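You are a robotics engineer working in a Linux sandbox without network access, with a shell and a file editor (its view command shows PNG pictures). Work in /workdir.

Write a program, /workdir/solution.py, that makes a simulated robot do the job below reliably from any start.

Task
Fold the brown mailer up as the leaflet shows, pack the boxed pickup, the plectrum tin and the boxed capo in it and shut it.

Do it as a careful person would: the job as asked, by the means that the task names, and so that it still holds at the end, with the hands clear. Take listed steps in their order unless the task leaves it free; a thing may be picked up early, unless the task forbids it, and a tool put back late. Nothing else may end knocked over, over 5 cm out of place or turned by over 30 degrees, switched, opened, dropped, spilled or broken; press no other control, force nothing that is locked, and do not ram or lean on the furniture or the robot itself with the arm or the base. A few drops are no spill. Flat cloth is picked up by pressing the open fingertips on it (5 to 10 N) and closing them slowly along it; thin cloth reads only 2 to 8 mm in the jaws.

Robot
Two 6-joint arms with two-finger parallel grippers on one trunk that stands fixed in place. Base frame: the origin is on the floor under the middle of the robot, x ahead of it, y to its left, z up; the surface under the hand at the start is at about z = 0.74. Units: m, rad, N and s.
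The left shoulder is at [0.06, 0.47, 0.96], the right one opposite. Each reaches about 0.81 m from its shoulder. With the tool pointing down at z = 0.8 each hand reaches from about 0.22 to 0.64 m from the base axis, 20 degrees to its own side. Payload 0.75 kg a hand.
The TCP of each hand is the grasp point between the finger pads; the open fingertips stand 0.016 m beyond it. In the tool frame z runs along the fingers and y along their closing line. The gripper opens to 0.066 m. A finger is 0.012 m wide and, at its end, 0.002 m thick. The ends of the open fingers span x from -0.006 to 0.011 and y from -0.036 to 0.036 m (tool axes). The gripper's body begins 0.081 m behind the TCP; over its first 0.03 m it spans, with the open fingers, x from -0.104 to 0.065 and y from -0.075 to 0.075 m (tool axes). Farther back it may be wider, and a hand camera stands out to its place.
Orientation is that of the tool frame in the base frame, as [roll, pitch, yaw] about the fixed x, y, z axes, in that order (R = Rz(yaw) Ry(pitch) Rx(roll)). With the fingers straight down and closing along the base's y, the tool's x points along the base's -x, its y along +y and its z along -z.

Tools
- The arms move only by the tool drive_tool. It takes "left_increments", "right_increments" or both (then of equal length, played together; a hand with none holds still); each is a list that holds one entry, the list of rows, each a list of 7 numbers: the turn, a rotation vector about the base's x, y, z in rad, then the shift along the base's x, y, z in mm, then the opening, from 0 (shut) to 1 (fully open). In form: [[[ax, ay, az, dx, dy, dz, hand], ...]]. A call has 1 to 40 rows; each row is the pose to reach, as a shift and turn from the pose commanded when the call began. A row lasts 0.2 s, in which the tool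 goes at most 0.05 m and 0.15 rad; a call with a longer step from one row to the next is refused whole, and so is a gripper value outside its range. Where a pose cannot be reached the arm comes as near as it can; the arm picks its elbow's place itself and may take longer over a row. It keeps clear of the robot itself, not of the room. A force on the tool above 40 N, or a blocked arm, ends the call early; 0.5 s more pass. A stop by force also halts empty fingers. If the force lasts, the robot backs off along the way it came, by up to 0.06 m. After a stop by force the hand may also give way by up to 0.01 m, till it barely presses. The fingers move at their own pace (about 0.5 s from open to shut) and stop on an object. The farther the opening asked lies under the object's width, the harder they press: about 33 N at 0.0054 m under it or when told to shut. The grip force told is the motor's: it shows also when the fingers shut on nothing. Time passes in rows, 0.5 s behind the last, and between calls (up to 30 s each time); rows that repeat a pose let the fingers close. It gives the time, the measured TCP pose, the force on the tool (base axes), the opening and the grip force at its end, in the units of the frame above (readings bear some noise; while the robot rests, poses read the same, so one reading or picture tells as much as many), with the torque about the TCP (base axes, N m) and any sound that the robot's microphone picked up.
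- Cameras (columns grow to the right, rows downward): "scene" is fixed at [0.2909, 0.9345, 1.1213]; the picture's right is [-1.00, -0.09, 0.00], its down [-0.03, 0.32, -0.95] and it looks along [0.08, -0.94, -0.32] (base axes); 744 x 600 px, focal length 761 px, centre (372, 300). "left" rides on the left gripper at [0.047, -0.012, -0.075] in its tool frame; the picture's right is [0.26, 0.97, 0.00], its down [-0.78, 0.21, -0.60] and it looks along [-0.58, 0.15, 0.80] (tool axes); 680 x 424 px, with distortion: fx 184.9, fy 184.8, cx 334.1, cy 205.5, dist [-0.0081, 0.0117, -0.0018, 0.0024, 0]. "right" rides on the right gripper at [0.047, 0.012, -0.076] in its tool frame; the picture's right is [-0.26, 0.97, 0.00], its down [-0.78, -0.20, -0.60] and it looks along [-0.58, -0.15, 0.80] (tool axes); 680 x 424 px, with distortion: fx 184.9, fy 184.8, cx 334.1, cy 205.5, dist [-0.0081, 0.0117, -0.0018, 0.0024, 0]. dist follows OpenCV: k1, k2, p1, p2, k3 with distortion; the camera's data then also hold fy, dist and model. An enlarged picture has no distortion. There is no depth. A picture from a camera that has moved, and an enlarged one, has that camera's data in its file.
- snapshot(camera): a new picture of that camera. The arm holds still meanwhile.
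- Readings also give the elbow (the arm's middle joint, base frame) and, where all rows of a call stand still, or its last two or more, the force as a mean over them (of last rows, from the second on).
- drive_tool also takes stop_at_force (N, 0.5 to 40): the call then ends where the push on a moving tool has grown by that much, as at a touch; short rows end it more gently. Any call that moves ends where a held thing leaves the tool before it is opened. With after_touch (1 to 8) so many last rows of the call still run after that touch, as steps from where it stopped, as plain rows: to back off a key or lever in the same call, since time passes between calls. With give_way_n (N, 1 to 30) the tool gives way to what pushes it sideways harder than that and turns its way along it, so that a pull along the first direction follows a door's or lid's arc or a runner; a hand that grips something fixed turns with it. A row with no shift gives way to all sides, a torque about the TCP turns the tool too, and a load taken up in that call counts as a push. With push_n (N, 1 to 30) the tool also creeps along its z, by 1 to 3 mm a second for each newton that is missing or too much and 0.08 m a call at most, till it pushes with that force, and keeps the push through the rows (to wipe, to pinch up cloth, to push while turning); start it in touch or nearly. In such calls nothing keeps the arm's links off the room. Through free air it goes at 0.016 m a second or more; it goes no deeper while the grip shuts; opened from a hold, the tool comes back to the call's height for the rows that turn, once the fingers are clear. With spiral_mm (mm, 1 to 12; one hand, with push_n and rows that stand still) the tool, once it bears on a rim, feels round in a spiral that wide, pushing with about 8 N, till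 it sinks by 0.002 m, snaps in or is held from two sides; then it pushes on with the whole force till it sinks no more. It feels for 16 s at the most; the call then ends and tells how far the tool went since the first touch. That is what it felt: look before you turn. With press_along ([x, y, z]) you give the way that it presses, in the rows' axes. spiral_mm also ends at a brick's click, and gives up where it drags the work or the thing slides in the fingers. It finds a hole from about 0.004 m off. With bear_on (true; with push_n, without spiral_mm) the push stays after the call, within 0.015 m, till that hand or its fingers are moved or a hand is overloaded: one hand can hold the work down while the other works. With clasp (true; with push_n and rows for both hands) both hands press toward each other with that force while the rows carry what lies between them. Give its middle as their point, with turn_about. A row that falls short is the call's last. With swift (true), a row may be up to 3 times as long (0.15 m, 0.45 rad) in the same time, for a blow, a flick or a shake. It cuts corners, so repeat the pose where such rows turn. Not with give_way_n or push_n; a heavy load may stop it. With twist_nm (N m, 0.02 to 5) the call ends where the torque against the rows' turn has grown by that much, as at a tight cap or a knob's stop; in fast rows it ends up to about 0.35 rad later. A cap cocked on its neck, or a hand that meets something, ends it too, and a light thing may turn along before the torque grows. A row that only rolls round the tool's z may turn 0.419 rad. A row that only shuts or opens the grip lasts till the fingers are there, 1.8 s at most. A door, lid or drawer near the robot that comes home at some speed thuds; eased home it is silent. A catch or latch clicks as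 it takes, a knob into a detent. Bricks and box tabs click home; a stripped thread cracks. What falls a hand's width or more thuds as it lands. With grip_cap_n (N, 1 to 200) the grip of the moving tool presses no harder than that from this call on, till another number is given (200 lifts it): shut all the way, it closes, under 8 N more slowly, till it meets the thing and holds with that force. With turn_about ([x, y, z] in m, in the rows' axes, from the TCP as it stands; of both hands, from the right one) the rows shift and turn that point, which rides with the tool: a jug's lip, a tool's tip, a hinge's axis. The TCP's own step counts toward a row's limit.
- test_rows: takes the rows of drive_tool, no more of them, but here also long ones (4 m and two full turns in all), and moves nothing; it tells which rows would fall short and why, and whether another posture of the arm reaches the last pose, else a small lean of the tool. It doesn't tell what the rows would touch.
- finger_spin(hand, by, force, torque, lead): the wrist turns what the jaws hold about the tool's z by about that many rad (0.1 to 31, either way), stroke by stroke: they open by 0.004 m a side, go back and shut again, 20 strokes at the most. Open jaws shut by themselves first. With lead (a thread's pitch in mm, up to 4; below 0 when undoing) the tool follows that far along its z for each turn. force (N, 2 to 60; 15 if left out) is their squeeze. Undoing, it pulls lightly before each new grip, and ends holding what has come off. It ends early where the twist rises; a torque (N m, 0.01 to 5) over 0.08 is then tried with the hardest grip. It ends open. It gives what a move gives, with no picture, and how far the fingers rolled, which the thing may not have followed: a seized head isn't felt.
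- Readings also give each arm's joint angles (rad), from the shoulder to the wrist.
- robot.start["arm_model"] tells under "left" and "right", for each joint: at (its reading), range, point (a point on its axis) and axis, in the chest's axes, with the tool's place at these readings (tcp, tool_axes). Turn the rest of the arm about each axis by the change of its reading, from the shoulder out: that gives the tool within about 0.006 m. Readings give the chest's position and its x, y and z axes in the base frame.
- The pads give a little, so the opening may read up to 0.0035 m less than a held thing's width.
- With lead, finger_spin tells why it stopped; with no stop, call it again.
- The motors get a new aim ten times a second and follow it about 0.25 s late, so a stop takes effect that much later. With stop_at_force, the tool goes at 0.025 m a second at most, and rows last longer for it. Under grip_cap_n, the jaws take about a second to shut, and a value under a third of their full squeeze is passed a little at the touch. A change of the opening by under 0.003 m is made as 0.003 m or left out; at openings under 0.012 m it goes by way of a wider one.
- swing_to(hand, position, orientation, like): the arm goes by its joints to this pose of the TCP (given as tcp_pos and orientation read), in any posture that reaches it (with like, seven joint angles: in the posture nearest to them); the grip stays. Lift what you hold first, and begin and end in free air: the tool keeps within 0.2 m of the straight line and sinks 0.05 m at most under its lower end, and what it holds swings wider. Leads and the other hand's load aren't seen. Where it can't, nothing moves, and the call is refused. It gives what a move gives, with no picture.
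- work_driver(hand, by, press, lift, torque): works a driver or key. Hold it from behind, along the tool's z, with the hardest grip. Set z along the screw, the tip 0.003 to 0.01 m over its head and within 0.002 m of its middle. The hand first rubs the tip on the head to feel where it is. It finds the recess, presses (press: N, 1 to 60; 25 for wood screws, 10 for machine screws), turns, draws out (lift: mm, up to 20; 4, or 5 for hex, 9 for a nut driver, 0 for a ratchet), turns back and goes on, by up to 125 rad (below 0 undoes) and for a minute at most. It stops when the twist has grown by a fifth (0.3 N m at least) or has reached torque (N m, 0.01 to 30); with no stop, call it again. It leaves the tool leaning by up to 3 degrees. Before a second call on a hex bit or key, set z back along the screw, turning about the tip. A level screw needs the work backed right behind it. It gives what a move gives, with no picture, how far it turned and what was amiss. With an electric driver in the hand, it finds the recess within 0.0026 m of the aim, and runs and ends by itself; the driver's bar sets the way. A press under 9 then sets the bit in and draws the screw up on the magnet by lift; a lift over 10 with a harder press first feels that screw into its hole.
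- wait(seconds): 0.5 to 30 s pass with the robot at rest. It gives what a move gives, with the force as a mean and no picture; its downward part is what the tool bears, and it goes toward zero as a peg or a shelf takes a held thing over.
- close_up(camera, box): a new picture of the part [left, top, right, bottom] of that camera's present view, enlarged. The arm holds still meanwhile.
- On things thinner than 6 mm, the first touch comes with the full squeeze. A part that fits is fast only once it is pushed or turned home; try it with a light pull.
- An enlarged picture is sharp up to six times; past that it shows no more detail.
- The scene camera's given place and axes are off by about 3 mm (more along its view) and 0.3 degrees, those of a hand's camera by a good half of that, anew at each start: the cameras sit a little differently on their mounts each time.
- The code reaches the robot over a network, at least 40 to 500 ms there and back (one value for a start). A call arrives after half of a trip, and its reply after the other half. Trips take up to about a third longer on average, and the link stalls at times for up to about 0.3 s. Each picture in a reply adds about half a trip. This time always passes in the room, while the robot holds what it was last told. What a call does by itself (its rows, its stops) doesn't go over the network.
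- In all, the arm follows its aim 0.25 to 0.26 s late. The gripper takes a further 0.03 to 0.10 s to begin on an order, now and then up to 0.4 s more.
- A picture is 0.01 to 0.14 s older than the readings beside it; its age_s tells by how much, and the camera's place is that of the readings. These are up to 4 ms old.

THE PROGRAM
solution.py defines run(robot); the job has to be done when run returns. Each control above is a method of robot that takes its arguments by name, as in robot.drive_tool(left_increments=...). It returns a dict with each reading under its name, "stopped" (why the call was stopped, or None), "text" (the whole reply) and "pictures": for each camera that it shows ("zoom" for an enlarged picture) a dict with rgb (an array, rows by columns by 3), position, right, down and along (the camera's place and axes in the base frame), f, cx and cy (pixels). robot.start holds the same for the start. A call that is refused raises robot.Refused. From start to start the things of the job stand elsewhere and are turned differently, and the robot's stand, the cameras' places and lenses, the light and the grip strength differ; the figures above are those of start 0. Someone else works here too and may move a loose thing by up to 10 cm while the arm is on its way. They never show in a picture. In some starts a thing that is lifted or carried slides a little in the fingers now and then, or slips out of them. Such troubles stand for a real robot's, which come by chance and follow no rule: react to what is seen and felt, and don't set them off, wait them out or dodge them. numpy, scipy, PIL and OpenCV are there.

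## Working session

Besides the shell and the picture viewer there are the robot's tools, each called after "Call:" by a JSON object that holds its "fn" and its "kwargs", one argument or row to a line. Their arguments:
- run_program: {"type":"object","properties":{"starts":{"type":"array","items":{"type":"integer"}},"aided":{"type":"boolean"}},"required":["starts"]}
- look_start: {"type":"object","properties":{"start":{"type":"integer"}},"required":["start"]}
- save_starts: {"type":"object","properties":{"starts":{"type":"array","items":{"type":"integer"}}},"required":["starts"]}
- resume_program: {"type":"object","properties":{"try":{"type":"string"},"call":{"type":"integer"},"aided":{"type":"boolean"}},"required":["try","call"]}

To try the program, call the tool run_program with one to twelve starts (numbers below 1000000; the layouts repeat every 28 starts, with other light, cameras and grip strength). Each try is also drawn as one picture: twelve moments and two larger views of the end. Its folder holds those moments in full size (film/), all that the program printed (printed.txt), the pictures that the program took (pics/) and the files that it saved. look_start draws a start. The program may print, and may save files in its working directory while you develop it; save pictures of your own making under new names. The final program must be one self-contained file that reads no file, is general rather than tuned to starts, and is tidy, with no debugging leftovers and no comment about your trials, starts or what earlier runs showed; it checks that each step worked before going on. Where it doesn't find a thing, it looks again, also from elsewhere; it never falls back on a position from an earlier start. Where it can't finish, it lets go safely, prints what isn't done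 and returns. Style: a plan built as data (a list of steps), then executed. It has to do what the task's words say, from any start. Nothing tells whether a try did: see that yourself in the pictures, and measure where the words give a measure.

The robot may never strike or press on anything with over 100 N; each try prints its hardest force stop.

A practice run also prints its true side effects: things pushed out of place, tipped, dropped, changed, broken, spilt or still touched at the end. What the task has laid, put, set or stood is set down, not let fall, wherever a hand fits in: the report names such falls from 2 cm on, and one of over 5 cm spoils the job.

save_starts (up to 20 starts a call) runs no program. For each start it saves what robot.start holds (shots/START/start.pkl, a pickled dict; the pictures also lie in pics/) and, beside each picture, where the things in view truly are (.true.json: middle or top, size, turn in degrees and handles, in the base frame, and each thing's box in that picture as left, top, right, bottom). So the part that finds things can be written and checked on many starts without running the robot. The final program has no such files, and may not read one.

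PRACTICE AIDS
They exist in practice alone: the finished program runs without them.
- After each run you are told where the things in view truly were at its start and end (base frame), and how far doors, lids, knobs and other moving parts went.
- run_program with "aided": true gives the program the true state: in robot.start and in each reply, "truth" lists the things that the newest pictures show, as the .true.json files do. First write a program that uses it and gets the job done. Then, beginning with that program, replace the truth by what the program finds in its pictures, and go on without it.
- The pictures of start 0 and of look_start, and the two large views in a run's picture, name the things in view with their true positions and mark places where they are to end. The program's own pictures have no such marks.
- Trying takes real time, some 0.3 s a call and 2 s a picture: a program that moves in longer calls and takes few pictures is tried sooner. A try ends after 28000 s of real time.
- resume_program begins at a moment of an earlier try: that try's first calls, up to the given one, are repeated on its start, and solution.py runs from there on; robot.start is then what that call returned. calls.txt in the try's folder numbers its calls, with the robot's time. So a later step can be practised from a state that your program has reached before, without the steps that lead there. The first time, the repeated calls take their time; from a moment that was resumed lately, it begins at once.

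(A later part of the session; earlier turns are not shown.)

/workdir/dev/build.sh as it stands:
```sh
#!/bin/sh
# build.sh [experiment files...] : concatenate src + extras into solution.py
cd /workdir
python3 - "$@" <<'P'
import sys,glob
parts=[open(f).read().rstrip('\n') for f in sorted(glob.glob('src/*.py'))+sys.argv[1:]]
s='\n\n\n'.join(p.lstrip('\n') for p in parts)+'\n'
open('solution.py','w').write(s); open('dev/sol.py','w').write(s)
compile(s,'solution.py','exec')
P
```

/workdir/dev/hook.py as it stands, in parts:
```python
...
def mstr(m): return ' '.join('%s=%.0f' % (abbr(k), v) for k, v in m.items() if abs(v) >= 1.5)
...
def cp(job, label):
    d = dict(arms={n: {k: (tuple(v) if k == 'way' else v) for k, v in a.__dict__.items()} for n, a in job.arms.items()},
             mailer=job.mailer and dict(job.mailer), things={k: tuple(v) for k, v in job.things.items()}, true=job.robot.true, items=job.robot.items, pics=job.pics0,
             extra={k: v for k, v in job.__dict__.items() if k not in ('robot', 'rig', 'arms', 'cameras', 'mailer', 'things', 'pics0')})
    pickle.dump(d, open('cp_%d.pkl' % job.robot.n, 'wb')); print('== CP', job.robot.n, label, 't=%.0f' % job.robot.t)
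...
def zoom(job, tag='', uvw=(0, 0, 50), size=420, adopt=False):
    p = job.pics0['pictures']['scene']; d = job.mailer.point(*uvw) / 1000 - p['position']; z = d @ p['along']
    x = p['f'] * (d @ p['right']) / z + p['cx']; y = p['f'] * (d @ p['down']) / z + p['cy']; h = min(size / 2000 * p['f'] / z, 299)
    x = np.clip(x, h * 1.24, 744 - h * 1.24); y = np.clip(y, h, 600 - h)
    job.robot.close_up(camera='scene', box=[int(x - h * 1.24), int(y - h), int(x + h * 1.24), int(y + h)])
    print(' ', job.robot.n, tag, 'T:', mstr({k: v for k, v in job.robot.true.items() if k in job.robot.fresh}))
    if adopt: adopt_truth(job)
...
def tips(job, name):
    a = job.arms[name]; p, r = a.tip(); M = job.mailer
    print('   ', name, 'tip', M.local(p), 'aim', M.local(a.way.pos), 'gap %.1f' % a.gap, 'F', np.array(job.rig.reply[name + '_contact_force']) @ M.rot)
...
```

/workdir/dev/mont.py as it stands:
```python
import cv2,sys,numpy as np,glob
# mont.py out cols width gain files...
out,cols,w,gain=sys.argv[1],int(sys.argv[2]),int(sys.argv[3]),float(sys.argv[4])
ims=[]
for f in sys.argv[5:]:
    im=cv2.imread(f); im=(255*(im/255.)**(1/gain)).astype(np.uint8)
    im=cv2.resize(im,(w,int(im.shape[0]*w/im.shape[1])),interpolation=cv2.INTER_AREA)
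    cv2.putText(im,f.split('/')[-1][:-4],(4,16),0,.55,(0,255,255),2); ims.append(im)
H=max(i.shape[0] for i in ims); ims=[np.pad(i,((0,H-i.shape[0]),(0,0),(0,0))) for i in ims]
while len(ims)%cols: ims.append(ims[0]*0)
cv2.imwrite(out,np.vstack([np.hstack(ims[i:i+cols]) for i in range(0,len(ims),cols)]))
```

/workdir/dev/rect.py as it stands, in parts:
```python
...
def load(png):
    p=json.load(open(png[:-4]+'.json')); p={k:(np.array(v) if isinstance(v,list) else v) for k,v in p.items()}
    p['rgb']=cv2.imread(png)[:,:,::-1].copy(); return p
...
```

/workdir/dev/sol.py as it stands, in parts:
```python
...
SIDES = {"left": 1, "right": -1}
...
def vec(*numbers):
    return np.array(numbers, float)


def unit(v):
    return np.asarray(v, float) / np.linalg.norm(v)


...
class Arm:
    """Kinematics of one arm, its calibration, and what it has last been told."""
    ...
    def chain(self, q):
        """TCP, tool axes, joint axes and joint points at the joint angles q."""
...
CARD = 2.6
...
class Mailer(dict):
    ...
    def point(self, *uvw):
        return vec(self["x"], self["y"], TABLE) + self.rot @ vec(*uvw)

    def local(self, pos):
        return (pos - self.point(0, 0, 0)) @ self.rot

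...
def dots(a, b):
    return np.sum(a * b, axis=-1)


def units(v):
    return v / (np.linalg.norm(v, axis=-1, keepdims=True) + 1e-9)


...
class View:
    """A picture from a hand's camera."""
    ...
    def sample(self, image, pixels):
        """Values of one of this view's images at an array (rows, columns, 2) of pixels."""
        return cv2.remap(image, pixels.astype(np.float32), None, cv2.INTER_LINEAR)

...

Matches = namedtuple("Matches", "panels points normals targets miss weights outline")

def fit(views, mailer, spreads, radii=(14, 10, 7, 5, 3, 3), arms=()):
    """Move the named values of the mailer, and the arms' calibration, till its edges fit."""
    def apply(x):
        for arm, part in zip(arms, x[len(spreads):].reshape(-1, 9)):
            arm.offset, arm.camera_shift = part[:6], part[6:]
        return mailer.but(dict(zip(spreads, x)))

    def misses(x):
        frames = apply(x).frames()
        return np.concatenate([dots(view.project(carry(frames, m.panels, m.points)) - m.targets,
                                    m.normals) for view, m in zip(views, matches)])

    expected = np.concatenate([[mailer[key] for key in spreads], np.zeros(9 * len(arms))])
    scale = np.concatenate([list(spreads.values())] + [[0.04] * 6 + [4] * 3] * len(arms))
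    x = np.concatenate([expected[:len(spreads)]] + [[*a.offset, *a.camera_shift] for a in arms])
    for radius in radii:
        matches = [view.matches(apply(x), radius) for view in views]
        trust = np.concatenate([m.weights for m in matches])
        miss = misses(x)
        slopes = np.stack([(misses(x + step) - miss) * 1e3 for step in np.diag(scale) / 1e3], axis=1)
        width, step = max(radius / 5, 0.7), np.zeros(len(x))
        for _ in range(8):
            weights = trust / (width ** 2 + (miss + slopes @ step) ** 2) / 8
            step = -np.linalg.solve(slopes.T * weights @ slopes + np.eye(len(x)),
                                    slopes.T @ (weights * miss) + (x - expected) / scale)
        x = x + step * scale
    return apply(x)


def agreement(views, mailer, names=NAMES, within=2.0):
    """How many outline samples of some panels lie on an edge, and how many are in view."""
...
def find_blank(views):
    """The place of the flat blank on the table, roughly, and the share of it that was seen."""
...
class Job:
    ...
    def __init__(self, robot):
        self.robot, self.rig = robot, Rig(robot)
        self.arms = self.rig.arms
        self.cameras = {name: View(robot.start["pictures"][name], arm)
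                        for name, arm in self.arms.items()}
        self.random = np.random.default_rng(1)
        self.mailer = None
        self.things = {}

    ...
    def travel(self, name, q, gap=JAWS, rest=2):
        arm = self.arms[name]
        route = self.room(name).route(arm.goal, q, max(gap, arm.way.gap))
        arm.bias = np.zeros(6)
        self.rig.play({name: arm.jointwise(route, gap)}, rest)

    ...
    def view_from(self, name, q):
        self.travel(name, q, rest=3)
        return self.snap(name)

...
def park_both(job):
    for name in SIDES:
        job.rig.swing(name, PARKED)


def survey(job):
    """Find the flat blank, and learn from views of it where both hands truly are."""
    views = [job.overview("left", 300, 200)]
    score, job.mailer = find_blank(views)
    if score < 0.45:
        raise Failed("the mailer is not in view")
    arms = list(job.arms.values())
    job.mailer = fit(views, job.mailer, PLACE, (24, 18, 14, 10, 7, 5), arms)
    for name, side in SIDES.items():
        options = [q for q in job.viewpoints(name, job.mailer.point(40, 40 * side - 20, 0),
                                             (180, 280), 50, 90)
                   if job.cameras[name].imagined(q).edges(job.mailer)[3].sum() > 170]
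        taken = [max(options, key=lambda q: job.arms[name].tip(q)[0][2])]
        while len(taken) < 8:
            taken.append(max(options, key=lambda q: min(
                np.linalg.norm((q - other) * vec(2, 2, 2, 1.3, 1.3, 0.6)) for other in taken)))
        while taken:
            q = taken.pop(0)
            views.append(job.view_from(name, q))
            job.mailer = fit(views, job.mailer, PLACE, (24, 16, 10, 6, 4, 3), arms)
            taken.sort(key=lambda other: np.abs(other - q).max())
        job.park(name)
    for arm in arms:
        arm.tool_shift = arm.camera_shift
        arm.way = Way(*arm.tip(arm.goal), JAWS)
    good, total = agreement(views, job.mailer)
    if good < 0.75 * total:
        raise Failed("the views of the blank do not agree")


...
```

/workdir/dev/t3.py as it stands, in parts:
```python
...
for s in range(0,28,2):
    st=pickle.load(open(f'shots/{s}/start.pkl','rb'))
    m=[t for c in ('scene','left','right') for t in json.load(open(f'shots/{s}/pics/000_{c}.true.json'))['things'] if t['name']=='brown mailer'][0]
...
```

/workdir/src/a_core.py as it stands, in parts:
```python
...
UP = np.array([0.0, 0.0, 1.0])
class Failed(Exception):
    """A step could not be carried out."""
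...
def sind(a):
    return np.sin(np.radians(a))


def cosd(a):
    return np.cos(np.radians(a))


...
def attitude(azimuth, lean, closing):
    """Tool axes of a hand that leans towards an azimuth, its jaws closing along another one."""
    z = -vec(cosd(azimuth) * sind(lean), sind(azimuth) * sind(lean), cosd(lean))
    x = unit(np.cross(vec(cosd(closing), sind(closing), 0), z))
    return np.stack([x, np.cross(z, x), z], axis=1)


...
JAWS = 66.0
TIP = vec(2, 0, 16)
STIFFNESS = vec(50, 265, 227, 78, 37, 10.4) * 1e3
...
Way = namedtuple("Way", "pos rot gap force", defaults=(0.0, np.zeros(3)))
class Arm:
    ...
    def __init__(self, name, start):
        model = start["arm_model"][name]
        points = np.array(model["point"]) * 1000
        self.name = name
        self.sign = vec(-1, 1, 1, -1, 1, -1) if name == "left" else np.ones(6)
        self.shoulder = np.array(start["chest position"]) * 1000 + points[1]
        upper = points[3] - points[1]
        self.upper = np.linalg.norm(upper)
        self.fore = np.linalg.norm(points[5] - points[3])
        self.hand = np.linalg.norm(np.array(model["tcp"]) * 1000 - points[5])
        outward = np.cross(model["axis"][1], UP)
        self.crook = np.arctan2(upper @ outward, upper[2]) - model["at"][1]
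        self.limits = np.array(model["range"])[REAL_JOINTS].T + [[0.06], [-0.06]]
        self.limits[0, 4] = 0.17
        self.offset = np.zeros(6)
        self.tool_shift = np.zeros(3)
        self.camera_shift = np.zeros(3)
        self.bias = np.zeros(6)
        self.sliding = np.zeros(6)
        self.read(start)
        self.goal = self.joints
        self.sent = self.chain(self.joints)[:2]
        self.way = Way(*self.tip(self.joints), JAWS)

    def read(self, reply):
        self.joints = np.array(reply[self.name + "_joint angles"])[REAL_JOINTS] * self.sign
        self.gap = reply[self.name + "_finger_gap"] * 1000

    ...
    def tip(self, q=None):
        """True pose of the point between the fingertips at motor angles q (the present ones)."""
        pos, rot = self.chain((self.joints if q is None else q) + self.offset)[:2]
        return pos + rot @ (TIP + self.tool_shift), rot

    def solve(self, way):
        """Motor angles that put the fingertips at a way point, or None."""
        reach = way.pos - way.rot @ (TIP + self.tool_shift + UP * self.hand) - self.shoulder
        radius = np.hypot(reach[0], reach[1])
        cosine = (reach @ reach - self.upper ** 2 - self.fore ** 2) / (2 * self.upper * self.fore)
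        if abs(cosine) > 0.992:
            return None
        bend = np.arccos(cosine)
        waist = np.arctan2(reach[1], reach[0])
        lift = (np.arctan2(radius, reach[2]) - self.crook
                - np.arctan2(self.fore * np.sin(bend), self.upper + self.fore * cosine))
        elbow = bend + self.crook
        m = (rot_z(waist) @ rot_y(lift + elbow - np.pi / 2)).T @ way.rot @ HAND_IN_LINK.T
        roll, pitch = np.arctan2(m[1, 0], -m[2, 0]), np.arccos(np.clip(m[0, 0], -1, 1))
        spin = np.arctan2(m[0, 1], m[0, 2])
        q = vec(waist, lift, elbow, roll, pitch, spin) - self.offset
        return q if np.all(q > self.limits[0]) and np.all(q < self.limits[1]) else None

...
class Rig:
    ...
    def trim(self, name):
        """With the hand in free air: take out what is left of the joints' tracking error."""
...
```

Call:
{"fn": "run_program", "kwargs": {
  "starts": [2,11],
  "aided": true
}}

```text
start 2: the program ran to its end; ended at 163 s after 64 calls; force stops 0; side effects: none; picture: runs/010_start2/film.png
truly, at the start (base frame, m): brown mailer middle [0.307, 0.152, 0.741], turned -79.0 degrees; boxed pickup middle [0.437, -0.263, 0.758], turned -101.0 degrees; brown mailer inside top [0.311, 0.153, 0.743], turned -79.0 degrees; plectrum tin middle [0.358, -0.243, 0.756], turned -110.0 degrees; boxed capo middle [0.282, -0.224, 0.756], turned -99.0 degrees; brown mailer back wall middle [0.402, 0.17, 0.741], turned to -0.0 degrees (shut 90.0, open 0.0); brown mailer right outer wall middle [0.331, 0.021, 0.741], turned to 0.0 degrees (shut 90.0, open 0.0); brown mailer right back ear middle [0.423, 0.049, 0.741], turned to 0.0 degrees (shut 90.0, open 0.0); brown mailer right wall top middle [0.338, -0.018, 0.741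], turned to 0.0 degrees (shut 90.0, open 0.0); brown mailer front wall middle [0.212, 0.135, 0.741], turned to 0.0 degrees (shut 90.0, open 0.0); brown mailer right front ear middle [0.235, 0.014, 0.741], turned to -0.0 degrees (shut 90.0, open 0.0); brown mailer right inner wall middle [0.345, -0.055, 0.741], turned to 0.0 degrees (shut 90.0, open 0.0); brown mailer lid middle [0.496, 0.188, 0.741], turned to -0.0 degrees (shut 90.0, open 0.0); brown mailer right lid wing middle [0.517, 0.076, 0.741], turned to 0.0 degrees (shut 90.0, open 0.0); brown mailer left outer wall middle [0.282, 0.284, 0.741], turned to 0.0 degrees (shut 90.0, open 0.0); brown mailer left back ear middle [0.378, 0.29, 0.741], turned to 0.0 degrees (shut 90.0, open 0.0)
truly, at the end (base frame, m): brown mailer middle [0.311, 0.153, 0.742], turned -80.0 degrees; boxed pickup middle [0.437, -0.263, 0.758], turned -101.0 degrees; brown mailer inside top [0.315, 0.154, 0.743], turned -80.0 degrees; plectrum tin middle [0.358, -0.243, 0.756], turned -110.0 degrees; boxed capo middle [0.282, -0.224, 0.756], turned -99.0 degrees
truly, parts that move: brown mailer back wall turns from 90 (shut) to 0 (open) degrees: -0 at the start, -0 to -0 on the way, -0 at the end; brown mailer right outer wall turns from 90 (shut) to 0 (open) degrees: 0 at the start, 0 to 0 on the way, 0 at the end; brown mailer right back ear turns from 90 (shut) to 0 (open) degrees: 0 at the start, 0 to 0 on the way, 0 at the end; brown mailer right wall top turns from 90 (shut) to 0 (open) degrees: 0 at the start, 0 to 0 on the way, -0 at the end; brown mailer front wall turns from 90 (shut) to 0 (open) degrees: 0 at the start, 0 to 0 on the way, 0 at the end; brown mailer right front ear turns from 90 (shut) to 0 (open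) degrees: -0 at the start, -0 to -0 on the way, 0 at the end; brown mailer right inner wall turns from 90 (shut) to 0 (open) degrees: 0 at the start, 0 to 0 on the way, 0 at the end; brown mailer lid turns from 90 (shut) to 0 (open) degrees: -0 at the start, -0 to -0 on the way, 0 at the end
x=303 y=154 yaw=11 T x=307 y=152 yaw=11 77.01306223869324
[-22.5  -1.2   2.2  76.6  12.9 -10.9] [1.  1.  2.3]
[10.9  1.  -0.9 -8.4 -0.8  1.1] [-0.4 -2.6 -0.4]
== CP 39 surveyed t=97
    left tip [ 0.8 59.6 24.8] aim [ 0. 60. 25.] gap 0.0 F [ 2.3 -0.4  2.7]
    left tip [ 0.8 59.6 24.8] aim [ 0. 60. 25.] gap 0.0 F [ 2.3 -0.4  2.7]
    left tip [-0.8 58.9  4. ] aim [-0.  60.   2.6] gap 0.0 F [ 0.3  1.8 18.1]
    left tip [-29.9 -39.7  26.1] aim [-30. -40.  25.] gap 0.0 F [-4.4  5.4  3.4]
    left tip [-29.9 -39.7  26.1] aim [-30. -40.  25.] gap 0.0 F [-4.4  5.4  3.4]
    left tip [-31.1 -40.3   3. ] aim [-30.  -40.    2.6] gap 0.0 F [-4.2  9.9 16.9]
    left tip [148.6  62.6  24.9] aim [150.  60.  25.] gap 0.0 F [-7.1  5.   2. ]
    left tip [151.2  59.3  25.8] aim [150.  60.  25.] gap 0.0 F [-7.3  4.2  2. ]
    left tip [150.9  58.1   4. ] aim [150.   60.    2.6] gap 0.0 F [-5.1  4.8 15.8]
    left tip [  0.9 199.3  25.3] aim [ -0. 200.  25.] gap 0.0 F [ 5.8 -0.5 -5.4]
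    left tip [ -0.1 200.5  25.2] aim [ -0. 200.  25.] gap 0.0 F [ 5.5 -2.  -6.4]
    left tip [ -0.7 202.7   1. ] aim [  0.  200.    2.6] gap 0.0 F [-2.8 -0.4  8.9]
    right tip [ -2.3 -57.4  30. ] aim [  0. -60.  25.] gap 0.0 F [ -9.5 -12.    2.7]
    right tip [  1.8 -61.6  24.6] aim [  0. -60.  25.] gap 0.0 F [-7.3 -9.4  3.1]
    right tip [  3.3 -60.    4.2] aim [  0.  -60.    2.6] gap 0.0 F [-4.4 -4.1 13.4]
unreach
    right tip [   0.3 -201.3   25.6] aim [  -0. -200.   25.] gap 0.0 F [ 9.6  7.8 -5.3]
    right tip [  -0.7 -200.3   25.1] aim [  -0. -200.   25.] gap 0.0 F [-1.8 -2.  -1.2]
    right tip [  -1.4 -198.6    4.8] aim [  -0.  -200.     2.6] gap 0.0 F [-5.2 -4.5 16.8]
  64  T: x=311 y=153 yaw=10
time_s: 163.1
left_tcp_pos: [0.3276, 0.4714, 1.2366]
left_orientation: [3.14, 0.253, -3.136]
left_contact_force: [0.9, 0.2, 0.5]
left_torque: [0.01, 0.01, -0.02]
left_finger_gap: 0.0659
left_finger_force: 0.1
left_joint angles: [-0.002, -0.302, 0.0, 1.286, -0.002, 1.904, 0.002]
left_elbow: [0.0281, 0.47, 1.2641]
right_tcp_pos: [0.3284, -0.4709, 1.2324]
right_orientation: [3.141, 0.242, -3.142]
right_contact_force: [-0.7, 1.0, -5.6]
right_torque: [0.05, -0.2, 0.05]
right_finger_gap: 0.0659
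right_finger_force: 0.0
right_joint angles: [-0.003, -0.3, 0.0, 1.3, 0.0, 1.901, -0.003]
right_elbow: [0.0281, -0.47, 1.264]
right joints allow a turn about the tool's z of: [2.967, -2.967]
chest position: [0.0, 0.0, 0.96]
chest axes: [[1.0, 0.0, 0.0], [0.0, 1.0, 0.0], [0.0, 0.0, 1.0]]

start 11: the program ran to its end; ended at 149 s after 60 calls; force stops 0; side effects: none; picture: runs/010_start11/film.png
truly, at the start (base frame, m): brown mailer middle [0.338, 0.235, 0.741], turned -77.0 degrees; boxed pickup middle [0.418, -0.142, 0.758], turned 57.0 degrees; brown mailer inside top [0.342, 0.236, 0.743], turned -77.0 degrees; plectrum tin middle [0.484, -0.191, 0.756], turned 48.0 degrees; boxed capo middle [0.547, -0.237, 0.756], turned 59.0 degrees; brown mailer right outer wall middle [0.368, 0.105, 0.741], turned to 0.0 degrees (shut 90.0, open 0.0); brown mailer right back ear middle [0.459, 0.138, 0.741], turned to 0.0 degrees (shut 90.0, open 0.0); brown mailer right wall top middle [0.377, 0.067, 0.741], turned to 0.0 degrees (shut 90.0, open 0.0); brown mailer back wall middle [0.433, 0.257, 0.741], turned to -0.0 degrees (shut 90.0, open 0.0); brown mailer right inner wall middle [0.386, 0.03, 0.741], turned to 0.0 degrees (shut 90.0, open 0.0); brown mailer right front ear middle [0.273, 0.094, 0.741], turned to -0.0 degrees (shut 90.0, open 0.0); brown mailer front wall middle [0.244, 0.213, 0.741], turned to 0.0 degrees (shut 90.0, open 0.0); brown mailer right lid wing middle [0.552, 0.168, 0.741], turned to 0.0 degrees (shut 90.0, open 0.0); brown mailer lid middle [0.526, 0.279, 0.741], turned to -0.0 degrees (shut 90.0, open 0.0); order board middle [0.481, -0.188, 0.744], turned 54.0 degrees; brown mailer left back ear middle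 [0.404, 0.376, 0.741], turned to 0.0 degrees (shut 90.0, open 0.0)
truly, at the end (base frame, m): brown mailer middle [0.338, 0.235, 0.742], turned -77.0 degrees; boxed pickup middle [0.418, -0.142, 0.758], turned 57.0 degrees; brown mailer inside top [0.342, 0.236, 0.743], turned -77.0 degrees; plectrum tin middle [0.484, -0.191, 0.756], turned 48.0 degrees; boxed capo middle [0.547, -0.237, 0.756], turned 59.0 degrees
truly, parts that move: brown mailer right outer wall turns from 90 (shut) to 0 (open) degrees: 0 at the start, 0 to 0 on the way, -0 at the end; brown mailer right back ear turns from 90 (shut) to 0 (open) degrees: 0 at the start, 0 to 0 on the way, 0 at the end; brown mailer right wall top turns from 90 (shut) to 0 (open) degrees: 0 at the start, 0 to 0 on the way, -0 at the end; brown mailer back wall turns from 90 (shut) to 0 (open) degrees: -0 at the start, -0 to -0 on the way, -0 at the end; brown mailer right inner wall turns from 90 (shut) to 0 (open) degrees: 0 at the start, 0 to 0 on the way, 0 at the end; brown mailer right front ear turns from 90 (shut) to 0 (open) degrees: -0 at the start, -0 to -0 on the way, 0 at the end; brown mailer front wall turns from 90 (shut) to 0 (open) degrees: 0 at the start, 0 to 0 on the way, 0 at the end; brown mailer right lid wing turns from 90 (shut) to 0 (open) degrees: 0 at the start, 0 to 0 on the way, 0 at the end
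x=337 y=235 yaw=13 T x=338 y=235 yaw=13 73.25679445266724
[ 26.6  -1.3  -0.4 -68.6   7.   -4.2] [-5.1  1.6  5. ]
[ -7.6   7.9 -15.7  28.9  23.9 -27.5] [-1.3 -1.4  0.6]
== CP 38 surveyed t=91
    left tip [-0.5 59.8 26.7] aim [ 0. 60. 25.] gap 0.0 F [ 2.1 -0.6  3.7]
    left tip [-1.7 60.8 24.5] aim [ 0. 60. 25.] gap 0.0 F [-3.1  2.   3.6]
    left tip [-0.5 60.4  1.7] aim [-0.  60.   2.6] gap 0.0 F [-3.8  5.2 20.9]
    left tip [-29.6 -39.4  24.7] aim [-30. -40.  25.] gap 0.0 F [-4.1  4.4  2.4]
    left tip [-29.6 -39.4  24.7] aim [-30. -40.  25.] gap 0.0 F [-4.1  4.4  2.4]
    left tip [-30.1 -37.3  -1.9] aim [-30.  -40.    2.6] gap 0.0 F [-1.4  1.1  4.5]
    left tip [150.9  59.4  25.9] aim [150.  60.  25.] gap 0.0 F [-8.5  3.9  2.7]
    left tip [150.2  58.8  25.8] aim [150.  60.  25.] gap 0.0 F [-0.8  0.2  2.3]
    left tip [150.2  59.9   2.3] aim [150.   60.    2.6] gap 0.0 F [-2.1 -0.2 11.8]
    left tip [ -0.1 198.8  26.1] aim [  0. 200.  25.] gap 0.0 F [ 5.6  0.  -5.5]
    left tip [  0.8 200.9  24.8] aim [  0. 200.  25.] gap 0.0 F [ 1.9 -0.3  3.8]
    left tip [ -0.2 203.4  -1.3] aim [  0.  200.    2.6] gap 0.0 F [-4.4  0.   4.4]
unreach
unreach
    right tip [  -2.  -197.6   27.8] aim [  -0. -200.   25.] gap 0.0 F [-10.8  -7.8   3.1]
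    right tip [   2.1 -201.7   24.5] aim [  -0. -200.   25.] gap 0.0 F [-10.   -8.6   3. ]
    right tip [   3.9 -201.3    3.2] aim [  -0.  -200.     2.6] gap 0.0 F [3.5 1.7 9.7]
  60  T: x=338 y=235 yaw=13
time_s: 149.0
left_tcp_pos: [0.3281, 0.4705, 1.2354]
left_orientation: [3.141, 0.248, 3.138]
left_contact_force: [1.8, 0.5, 0.0]
left_torque: [-0.01, -0.06, -0.01]
left_finger_gap: 0.066
left_finger_force: 0.0
left_joint angles: [-0.002, -0.3, 0.0, 1.288, 0.002, 1.906, -0.007]
left_elbow: [0.028, 0.4697, 1.264]
right_tcp_pos: [0.3292, -0.4713, 1.2331]
right_orientation: [-3.142, 0.243, 3.138]
right_contact_force: [5.2, 0.3, 6.1]
right_torque: [0.06, -0.2, 0.01]
right_finger_gap: 0.0656
right_finger_force: 0.1
right_joint angles: [-0.003, -0.297, 0.0, 1.295, 0.0, 1.901, -0.002]
right_elbow: [0.0289, -0.4702, 1.264]
right joints allow a turn about the tool's z of: [2.967, -2.967]
chest position: [-0.0001, -0.0001, 0.9601]
chest axes: [[1.0, 0.0, 0.0], [0.0, 1.0, 0.0], [0.0, 0.0, 1.0]]
```

```bash
cd /workdir && cat > dev/t2.py <<'E'
import cv2,glob,numpy as np
rows=[]
for r in ('010_start2','010_start11'):
  row=[]
  for c in('left','right'):
    ims=np.array([cv2.imread(f).astype(float) for f in glob.glob(f'runs/{r}/pics/*_{c}.png') if '000_' not in f])
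    m=np.percentile(ims,75,axis=0)
    m=(255*(m/255)**.6).astype(np.uint8)
    row.append(cv2.resize(m[125:225,235:435],None,fx=4.5,fy=4.5,interpolation=cv2.INTER_CUBIC))
  rows.append(np.hstack(row))
cv2.imwrite('dev/m.png',np.vstack(rows))
E
python3 dev/t2.py
```

```text
(no output)
```

View /workdir/dev/m.png

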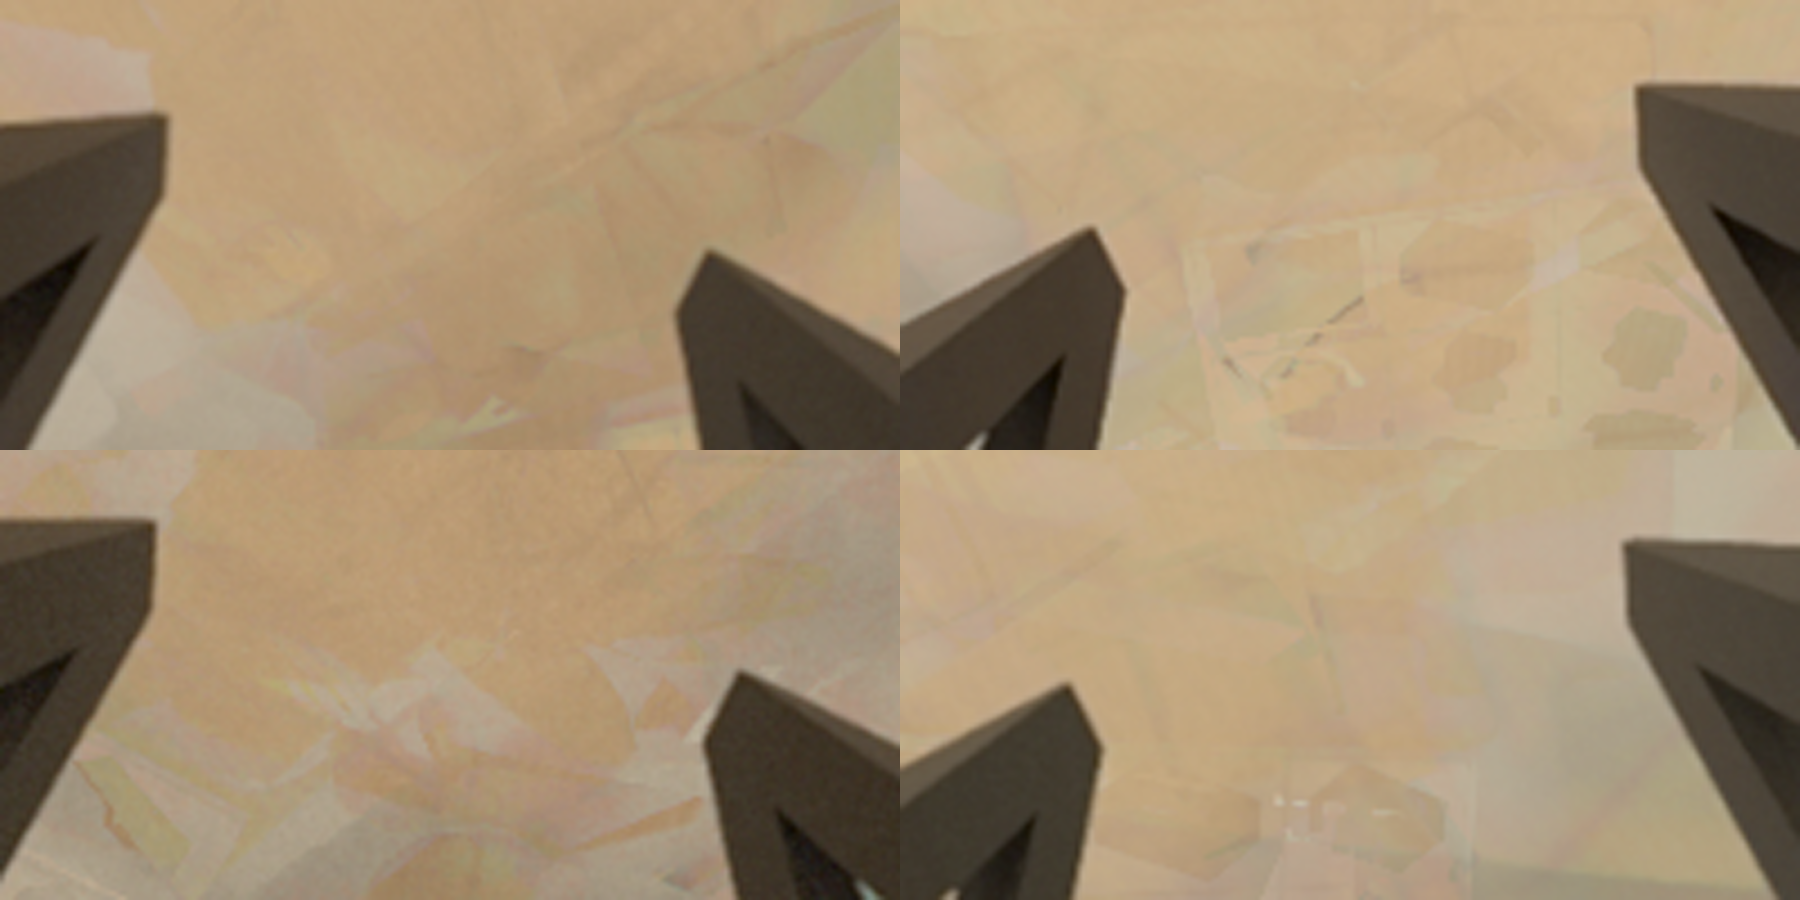

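```bash
cd /workdir && cat > dev/t2.py <<'E'
import sys,pickle,json,time; sys.path.insert(0,'dev')
from sol import *
np.set_printoptions(precision=2,suppress=True,linewidth=200)
segs={'left':[[(235,152.5),(271,151)],[(271.5,153),(271,166)],[(270,170),(250,207)],[(396,182),(432,201)],[(392,183),(386.5,193)],[(386,198),(391,222)]]}
segs['right']=[[(668-x+2,y-4) for x,y in s] for s in segs['left']]
res={}
for s in range(28):
    st=pickle.load(open(f'shots/{s}/start.pkl','rb'))
    for n in SIDES:
        a=Arm(n,st); v=View(st['pictures'][n],a); lines=[]
        S=np.array(segs[n],float); ok=True
        for grp in (S[:3],S[3:]):
            c=grp.reshape(-1,2).mean(0)+vec(np.sign(grp[0,0,0]-334)*10,6)
            best=None
            P=[p+(q-p)*np.linspace(.1,.9,12)[:,None] for p,q in grp]; N=[unit((q-p)[::-1]*[1,-1]) for p,q in grp]; N=[m*np.sign(m@(p.mean(0)-c)) for m,p in zip(N,P)]
            PP=np.vstack(P); NN=np.repeat(N,12,0); D=np.stack(np.mgrid[-14:15,-14:15],-1).reshape(-1,1,2)
            L=np.log(v.light); sc=np.minimum(v.sample(L,PP+D+NN*1.5)-v.sample(L,PP+D-NN*1.5),.6).mean(1); d=D[sc.argmax(),0]
            for p,m in zip(P,N):
                ss=np.arange(-3,3.01,.1); pr=v.sample(v.light,(p+d)[:,None]+m*ss[:,None]); lo,hi=pr[:,:1],pr[:,-1:]
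                if (hi/lo).min()<1.6: ok=False
                e=p+d+m*(3-.1*((pr-lo)/(hi-lo+1e-6)).sum(1)+.05)[:,None]
                und=cv2.undistortPoints(e[:,None].astype(np.float64),np.array([[v.focus[0],0,v.centre[0]],[0,v.focus[1],v.centre[1]],[0,0,1]]),np.array(v.lens))[:,0]
                lines.append(np.linalg.svd(np.c_[und,np.ones(12)])[2][-1])
        if not ok: continue
        pos,rot=a.chain(a.joints)[:2]
        R=Rotation.from_euler('xyz',st[n+'_orientation']).as_matrix(); eye=(np.array(st['pictures'][n]['position'])-st[n+'_tcp_pos'])*1000@R; ax=R.T@rot@v.mount[1]
        out=[]
        for i,j in((0,1),(1,2),(3,4),(4,5)):
            r=np.cross(lines[i],lines[j]); r=ax@(r/r[2]); y=np.sign(r[1])*33; out.append(eye+r*(y-eye[1])/r[1])
        res.setdefault(n,[]).append((np.array(out),[ax@l*np.sign((ax@l)[0]) for l in lines],eye,v.mount[0]))
for n in res:
    A=np.array([r[0] for r in res[n]]); print(n,len(A)); print(np.c_[A.mean(0),A.std(0)]); print(np.mean([r[1] for r in res[n]],0)); E=np.array([[*r[2],*r[3]] for r in res[n]]); print(E.mean(0),E.std(0))
E
python3 dev/t2.py
```

```text
left 27
[[ 10.91 -33.    12.11   2.61   0.     5.87]
 [  0.87 -33.    12.6    3.18   0.     5.85]
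 [  8.17  33.    17.43   1.7    0.     2.14]
 [ -2.    33.    17.66   1.87   0.     2.17]]
[[ 0.91 -0.29  0.31]
 [ 0.01  0.76  0.18]
 [ 0.35 -0.94 -0.03]
 [ 0.93  0.21  0.29]
 [ 0.01 -0.36  0.19]
 [ 0.55  0.83 -0.11]]
[ 47.13 -12.67 -75.12  47.08 -12.72 -75.09] [0.52 0.73 0.18 0.5  0.77 0.29]
right 21
[[ 10.08  33.    12.77   3.21   0.     6.12]
 [ -0.06  33.    13.33   3.75   0.     6.25]
 [  7.8  -33.    17.61   1.87   0.     2.79]
 [ -2.41 -33.    17.64   1.96   0.     2.73]]
[[ 0.91  0.29  0.31]
 [ 0.01 -0.79  0.19]
 [ 0.35  0.94 -0.03]
 [ 0.93 -0.21  0.29]
 [ 0.01  0.12  0.07]
 [ 0.55 -0.83 -0.11]]
[ 47.01  12.56 -75.92  46.92  12.62 -75.95] [0.48 0.36 0.15 0.48 0.34 0.34]
```

```bash
cd /workdir && sed -i 's/^TIP = vec(2, 0, 16)/TIP = vec(3.5, 0, 16)/' src/a_core.py && cat >> src/c_vision.py <<'E'


def find_fingertips(views):
    """How far the fingertips lie from their nominal place (tool axes), by one hand's views."""
    view = views[-1]
    light = np.percentile([other.light for other in views], 75, axis=0).astype(np.float32)
    pos, rot = view.arm.chain(view.joints + view.arm.offset)[:2]
    corners = np.array([(12.2, 37.5, 2), (8.8, 33, 16), (-1.2, 33, 16), (-4, 33, 2)])
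    points, ahead, inside = [], [], []
    for mirror in (vec(1, 1, 1), vec(1, -1, 1)):
        for a, b in zip(corners * mirror, corners[1:] * mirror):
            for t in np.linspace(0.2, 0.8, 8):
                points.append(a + t * (b - a))
                ahead.append(points[-1] + unit(b - a))
                inside.append(vec(4, 35, 2) * mirror)

    def project(local, shift):
        return view.project(pos + (local + shift) @ rot.T)

    shift = view.arm.camera_shift
    for radius in (12, 8, 4, 3, 3):
        pixels = project(np.array(points), shift)
        normals = units(project(np.array(ahead), shift) - pixels)[:, ::-1] * vec(1, -1)
        normals *= np.sign(dots(pixels - project(np.array(inside), shift), normals))[:, None]
        steps = np.linspace(-radius, radius, 61)
        profile = view.sample(light, pixels[:, None] + normals[:, None] * steps[:, None])
        dark, bright = profile.min(axis=1, keepdims=True), profile.max(axis=1, keepdims=True)
        level = np.clip((profile - dark) / (bright - dark + 1) * 2 - 0.5, 0, 1)
        miss = radius * (1 - 2 * level.mean(axis=1))
        weights = (bright[:, 0] > 1.6 * dark[:, 0]) * 1.0
        slopes = np.stack([dots(project(np.array(points), shift + step) - pixels, normals)
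                           for step in np.eye(3)], axis=1)
        shift = shift + np.linalg.solve(slopes.T * weights @ slopes + np.eye(3) * 0.3,
                                        slopes.T @ (weights * miss))
    return shift
E
sed -i 's/        arm.tool_shift = arm.camera_shift/        arm.tool_shift = find_fingertips([view for view in views if view.arm is arm])/' src/f_job.py; dev/build.sh; cat > dev/t3.py <<'E'
import sys,pickle,json,time,glob; sys.path.insert(0,'dev')
from sol import *
from rect import load
np.set_printoptions(precision=1,suppress=True,linewidth=200)
for s,run in ((2,'010_start2'),(11,'010_start11')):
    st=pickle.load(open(f'shots/{s}/start.pkl','rb'))
    for n in SIDES:
        a=Arm(n,st); v0=View(st['pictures'][n],a); vs=[View(load(f),a) for f in glob.glob(f'runs/{run}/pics/*_{n}.png') if '000_' not in f]+[v0]
        print(s,n,find_fingertips(vs),find_fingertips(vs[4:]),find_fingertips([v0]))
A=[]
for s in range(28):
    st=pickle.load(open(f'shots/{s}/start.pkl','rb'))
    A.append(np.r_[tuple(find_fingertips([View(st['pictures'][n],Arm(n,st))]) for n in SIDES)])
print(np.median(A,0),np.std(A,0))
E
python3 dev/t3.py
```

```text
2 left [-0.9 -2.1  0.7] [-0.9 -2.1  0.7] [-0.9 -2.1  0.6]
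2 right [0.2 2.5 1.6] [0.2 2.5 1.6] [0.1 2.6 2.2]
11 left [ 4.2 -2.3 -3.8] [ 4.2 -2.3 -3.8] [ 4.2 -2.3 -3.8]
11 right [ 0.4  0.9 -1.4] [ 0.4  0.9 -1.4] [ 0.4  0.9 -1.4]
[-0.3 -0.7 -0.1  0.   0.8 -0.4] [1.5 1.2 1.9 1.6 1.2 2.5]
```

```bash
cd /workdir && python3 - <<'E'
s=open('src/a_core.py').read()
s=s.replace("        self.tool_shift = np.zeros(3)\n","").replace("(TIP + self.tool_shift)","TIP").replace("TIP + self.tool_shift + UP","TIP + UP")
open('src/a_core.py','w').write(s)
s=open('src/c_vision.py').read()
s=s.replace('''        for arm, part in zip(arms, x[len(spreads):].reshape(-1, 9)):
            arm.offset, arm.camera_shift = part[:6], part[6:]
''','''        for arm, offset in zip(arms, x[len(spreads):].reshape(-1, 6)):
            arm.offset = offset
''').replace("np.zeros(9 * len(arms))","np.zeros(6 * len(arms))").replace("[[0.04] * 6 + [4] * 3] * len(arms)","[OFFSET_SPREAD] * len(arms)").replace("[[*a.offset, *a.camera_shift] for a in arms]","[arm.offset for arm in arms]")
s=s.replace('''Matches = namedtuple(''','''OFFSET_SPREAD = [0.02, 0.015, 0.02, 0.05, 0.03, 0.03]
Matches = namedtuple(''')
s=s.replace('''def find_fingertips(views):
    """How far the fingertips lie from their nominal place (tool axes), by one hand's views."""''','''def camera_shift(views):
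    """How far a camera sits from its nominal place on the hand, told by the fingertips in view."""''')
s=s.replace("    shift = view.arm.camera_shift\n","    shift = np.zeros(3)\n").replace("    return shift\n","    return view.arm.camera_shift - shift\n")
open('src/c_vision.py','w').write(s)
s=open('src/f_job.py').read()
s=s.replace('''            views.append(job.view_from(name, q))
''','''            views.append(job.view_from(name, q))
            job.arms[name].camera_shift = camera_shift([v for v in views if v.arm.name == name])
''').replace('''        arm.tool_shift = find_fingertips([view for view in views if view.arm is arm])
''','')
open('src/f_job.py','w').write(s)
E
dev/build.sh; cat > dev/t3.py <<'E'
import sys,pickle,json,time; sys.path.insert(0,'dev')
from sol import *
np.set_printoptions(precision=1,suppress=True,linewidth=200)
log=pickle.load(open('runs/008_start11/log.pkl','rb'))
st=pickle.load(open(f'shots/11/start.pkl','rb')); arms={n:Arm(n,st) for n in SIDES}
views=[View(st['pictures']['left'],arms['left'])]; sc,M=find_blank(views)
P=dict(x=30,y=30,yaw=8); t=time.time()
M=fit(views,M,P,(20,14,10,7,5),list(arms.values()))
for i,e in enumerate(log[:7]+log[22:29]):
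    a=arms[e['h']]; a.read(e['last']); views.append(View(e['r']['pictures'][e['h']],a)); a.camera_shift=camera_shift([v for v in views if v.arm is a])
    M=fit(views,M,P,(24,16,10,6,4,3),list(arms.values()))
    if i in(6,13): print(e['h'],np.array([M[k] for k in('x','y','yaw')]),a.offset*1000,a.camera_shift,round(time.time()-t,1))
for e in log[7:22]+log[29:]:
    a=arms[e['h']]; a.read(e['last']); v=View(e['r']['pictures'][e['h']],a); N=fit([v],M,P)
    print(e['h'][0],*agreement([v],M),np.array([N[k]-M[k] for k in('x','y','yaw')]),end=' | ')
E
python3 dev/t3.py
```

```text
left [331.2 227.3  11.8] [  0.5  -2.2   3.8 -68.1   2.7  -4.8] [-4.7  2.2  3.7] 1.9
right [337.2 234.2  13.3] [ -7.1   7.2 -14.7  28.   24.4 -26.9] [-1.1 -1.   0.3] 5.5
l 170 174 [ 1.  -0.7  0. ] | l 138 149 [-1.1 -2.4  0.1] | l 129 152 [ 0.5 -0.9 -0. ] | l 152 153 [ 0.7  0.6 -0.1] | l 160 177 [ 1.2 -0.2  0. ] | l 86 100 [ 1.6 -2.  -0.1] | l 188 214 [-0.6  0.3 -0. ] | l 137 167 [-0.  -0.3  0.1] | l 147 154 [ 0.4 -1.4  0.2] | l 222 232 [-0.7 -1.4 -0.1] | l 113 141 [-0.6  0.3 -0. ] | l 175 182 [ 1.1 -0.   0. ] | l 116 150 [ 1.6 -0.9  0.3] | l 98 105 [ 1.3 -2.3  0.1] | l 109 129 [ 1.8  0.8 -0.1] | r 268 308 [ 0.4 -0.6 -0.1] | r 214 230 [-0.4 -0.5  0.1] | r 174 174 [-0.   0.3 -0.1] | r 157 167 [-0.1  0.1 -0. ] | r 189 194 [-0.3 -0.5  0.2] | r 148 155 [-0.2 -0.6  0.1] | r 177 187 [-0.7  0.8  0. ] | r 189 190 [-0.7 -0.2 -0.1] | r 111 131 [ 1.   0.2 -0.2] | r 178 197 [-0.9 -1.   0.2] | r 175 183 [-0.1 -0.5  0.2] | r 246 272 [ 0.7  0.4 -0.2] | r 134 156 [ 0.9 -0.3 -0.2] | r 115 118 [-0.5  1.   0.1] | r 241 245 [-0.1 -0.5  0. ] | 
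```

```bash
cd /workdir && cat >> dev/hook.py <<'E'
def W(job, uvw, az, lean, closing=None, gap=0., force=(0, 0, 0), finger=0):
    M = job.mailer; R = M.rot @ attitude(az, lean, az if closing is None else closing)
    low = -np.sign(R[2, 1]) if finger else 0
    return Way(M.point(*uvw) - R[:, 1] * low * finger * gap / 2, R, gap, M.rot @ vec(*force))
def goto(job, name, way):
    q = job.arms[name].solve(way)
    if q is None: raise Failed('unreach %s' % job.mailer.local(way.pos))
    job.travel(name, q, way.gap); job.rig.trim(name)
def ftip(job, name):
    a = job.arms[name]; p, r = a.tip(); M = job.mailer; low = -np.sign(r[2, 1])
    print('   ', name, 'finger', M.local(p + r[:, 1] * low * a.gap / 2), 'err', (p - a.way.pos) @ M.rot, 'gap %.1f' % a.gap, 'F', np.array(job.rig.reply[name + '_contact_force']) @ M.rot)
E
cat > dev/x.py <<'E'
RESUME = None
def experiment(job):
    park_both(job); survey(job)
    print(mstr(job.mailer), 'T', mstr(job.robot.true))
    cp(job,'surveyed')
    F=job.rig.follow
    goto(job,'left',W(job,(35,-10,25),90,25,90))
    F('left',[W(job,(35,-10,CARD),90,25,90),W(job,(35,-10,CARD),90,25,90,force=(0,0,-12))],speed=40); tips(job,'left')
    cp(job,'anchored')
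    def S(v,w,f=(0,0,0),u=95): return W(job,(u,v,w),-90,50,-90,66.,f,1)
    goto(job,'right',S(-160,25)); ftip(job,'right')
    F('right',[S(-160,0.5),S(-160,0.5,(0,0,-3))],speed=30); ftip(job,'right')
    F('right',[S(-151,0.5,(0,0,-3)),S(-151,0.5,(0,5,-1))],speed=20); ftip(job,'right'); zoom(job,'push',(90,-100,30),250)
    for a in (10,25,45):
        F('right',[S(-94.8-56*cosd(a),56*sind(a),(0,5*cosd(a),-5*sind(a)))],speed=30); ftip(job,'right'); zoom(job,'a%d'%a,(90,-100,30),250)
    F('right',[S(-150,30),S(-165,10),S(-150,3)],speed=40); ftip(job,'right'); zoom(job,'rest',(90,-100,30),250)
    cp(job,'ear set')
    for v in (-120,-100,-80):
        F('right',[S(v,2,u=110)],speed=30); ftip(job,'right'); zoom(job,'v%d'%v,(90,-100,30),250)
    F('right',[S(-80,25,u=105)],speed=30); ftip(job,'right'); zoom(job,'up',(90,-100,30),250)
E
dev/build.sh dev/hook.py dev/x.py
```

```text
(no output)
```

Call:
{"fn": "run_program", "kwargs": {
  "starts": [2],
  "aided": true
}}

```text
start 2: the program ran to its end; ended at 115 s after 50 calls; force stops 0; side effects: wj box is still touched; picture: runs/011_start2/film.png
truly, at the start (base frame, m): brown mailer middle [0.307, 0.152, 0.741], turned -79.0 degrees; boxed pickup middle [0.437, -0.263, 0.758], turned -101.0 degrees; brown mailer inside top [0.311, 0.153, 0.743], turned -79.0 degrees; plectrum tin middle [0.358, -0.243, 0.756], turned -110.0 degrees; boxed capo middle [0.282, -0.224, 0.756], turned -99.0 degrees; brown mailer back wall middle [0.402, 0.17, 0.741], turned to -0.0 degrees (shut 90.0, open 0.0); brown mailer right outer wall middle [0.331, 0.021, 0.741], turned to 0.0 degrees (shut 90.0, open 0.0); brown mailer right back ear middle [0.423, 0.049, 0.741], turned to 0.0 degrees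 (shut 90.0, open 0.0); brown mailer right wall top middle [0.338, -0.018, 0.741], turned to 0.0 degrees (shut 90.0, open 0.0); brown mailer front wall middle [0.212, 0.135, 0.741], turned to 0.0 degrees (shut 90.0, open 0.0); brown mailer right front ear middle [0.235, 0.014, 0.741], turned to -0.0 degrees (shut 90.0, open 0.0); brown mailer right inner wall middle [0.345, -0.055, 0.741], turned to 0.0 degrees (shut 90.0, open 0.0); brown mailer lid middle [0.496, 0.188, 0.741], turned to -0.0 degrees (shut 90.0, open 0.0); brown mailer right lid wing middle [0.517, 0.076, 0.741], turned to 0.0 degrees (shut 90.0, open 0.0); brown mailer left outer wall middle [0.282, 0.284, 0.741], turned to 0.0 degrees (shut 90.0, open 0.0); brown mailer left back ear middle [0.378, 0.29, 0.741], turned to 0.0 degrees (shut 90.0, open 0.0)
truly, at the end (base frame, m): brown mailer middle [0.308, 0.151, 0.741], turned -79.0 degrees; boxed pickup middle [0.437, -0.263, 0.758], turned -101.0 degrees; brown mailer inside top [0.312, 0.152, 0.743], turned -79.0 degrees; plectrum tin middle [0.358, -0.243, 0.756], turned -110.0 degrees; boxed capo middle [0.282, -0.224, 0.756], turned -99.0 degrees; brown mailer right back ear middle [0.424, 0.048, 0.742], turned to 0.0 degrees (shut 90.0, open 0.0); brown mailer back wall middle [0.403, 0.169, 0.742], turned to 0.0 degrees (shut 90.0, open 0.0); brown mailer right outer wall middle [0.332, 0.019, 0.742], turned to 0.0 degrees (shut 90.0, open 0.0); brown mailer right wall top middle [0.34, -0.019, 0.742], turned to -0.0 degrees (shut 90.0, open 0.0); brown mailer right inner wall middle [0.347, -0.057, 0.742], turned to -0.0 degrees (shut 90.0, open 0.0); brown mailer front wall middle [0.213, 0.133, 0.742], turned to 0.0 degrees (shut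 90.0, open 0.0); brown mailer right lid wing middle [0.518, 0.075, 0.742], turned to 0.0 degrees (shut 90.0, open 0.0); brown mailer left back ear middle [0.379, 0.289, 0.742], turned to 0.0 degrees (shut 90.0, open 0.0); brown mailer left outer wall middle [0.283, 0.283, 0.742], turned to 0.0 degrees (shut 90.0, open 0.0); brown mailer lid middle [0.497, 0.187, 0.742], turned to -0.0 degrees (shut 90.0, open 0.0); brown mailer right front ear middle [0.236, 0.013, 0.742], turned to 0.0 degrees (shut 90.0, open 0.0)
truly, parts that move: brown mailer back wall turns from 90 (shut) to 0 (open) degrees: -0 at the start, -0 to -0 on the way, 0 at the end; brown mailer right outer wall turns from 90 (shut) to 0 (open) degrees: 0 at the start, 0 to 0 on the way, 0 at the end; brown mailer right back ear turns from 90 (shut) to 0 (open) degrees: 0 at the start, 0 to 0 on the way, 0 at the end; brown mailer right wall top turns from 90 (shut) to 0 (open) degrees: 0 at the start, 0 to 0 on the way, -0 at the end; brown mailer front wall turns from 90 (shut) to 0 (open) degrees: 0 at the start, 0 to 0 on the way, 0 at the end; brown mailer right front ear turns from 90 (shut) to 0 (open) degrees: -0 at the start, -0 to -0 on the way, 0 at the end; brown mailer right inner wall turns from 90 (shut) to 0 (open) degrees: 0 at the start, 0 to 0 on the way, -0 at the end; brown mailer lid turns from 90 (shut) to 0 (open) degrees: -0 at the start, -0 to -0 on the way, -0 at the end
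x=302 y=154 yaw=11 T x=307 y=152 yaw=11
== CP 39 surveyed t=92
    left tip [ 34.8 -10.7   3. ] aim [ 35.  -10.    2.6] gap 0.0 F [-0.8  2.4 15.7]
== CP 41 anchored t=99
    right finger [  93.4 -159.6   24.2] err [-1.4  0.4 -0.8] gap 65.9 F [-3.6 -2.1  2.7]
    right finger [  92.3 -159.7    0.6] err [-2.4  0.  -0.2] gap 65.2 F [-9.  -5.4  9.4]
    right finger [  92.9 -151.6    1.1] err [-2.1 -0.6  0.6] gap 65.9 F [-4.6 -9.8  6.7]
  46 push T: x=308 y=151 yaw=11
    right finger [  69.  -127.9    7.3] err [-26.8  22.   -2.5] gap 65.9 F [ 2.8  2.1 -7. ]
  48 a10 T: x=308 y=151 yaw=11
    right finger [  72.9 -128.3   19.5] err [-22.6  17.3  -4.3] gap 65.9 F [ 2.3  1.1 -6.2]
  50 a25 T: x=308 y=151 yaw=11
Traceback (most recent call last):
  File "solution.py", line 848, in run
    try: experiment(job)
         ~~~~~~~~~~^^^^^
  File "solution.py", line 879, in experiment
    F('right',[S(-94.8-56*cosd(a),56*sind(a),(0,5*cosd(a),-5*sind(a)))],speed=30); ftip(job,'right'); zoom(job,'a%d'%a,(90,-100,30),250)
    ~^^^^^^^^^^^^^^^^^^^^^^^^^^^^^^^^^^^^^^^^^^^^^^^^^^^^^^^^^^^^^^^^^^^^^^^^^^^^
  File "solution.py", line 257, in follow
    self.play({name: self.arms[name].cartesian(ways, speed, turn)}, **options)
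                     ~~~~~~~~~~~~~~~~~~~~~~~~~^^^^^^^^^^^^^^^^^^^
  File "solution.py", line 180, in cartesian
    raise Failed(f"the {self.name} hand cannot reach {between.pos.round()}")
<run_path>.Failed: the right hand cannot reach [416.  60. 805.]
```

```bash
cd /workdir && ls runs/011_start2/pics | grep -v json | tail -4; python3 dev/mont.py dev/m.png 3 600 1.3 $(ls runs/011_start2/pics/*zoom*.png | tail -3)
```

```text
048_right.png
059_zoom.png
062_zoom.png
064_zoom.png
```

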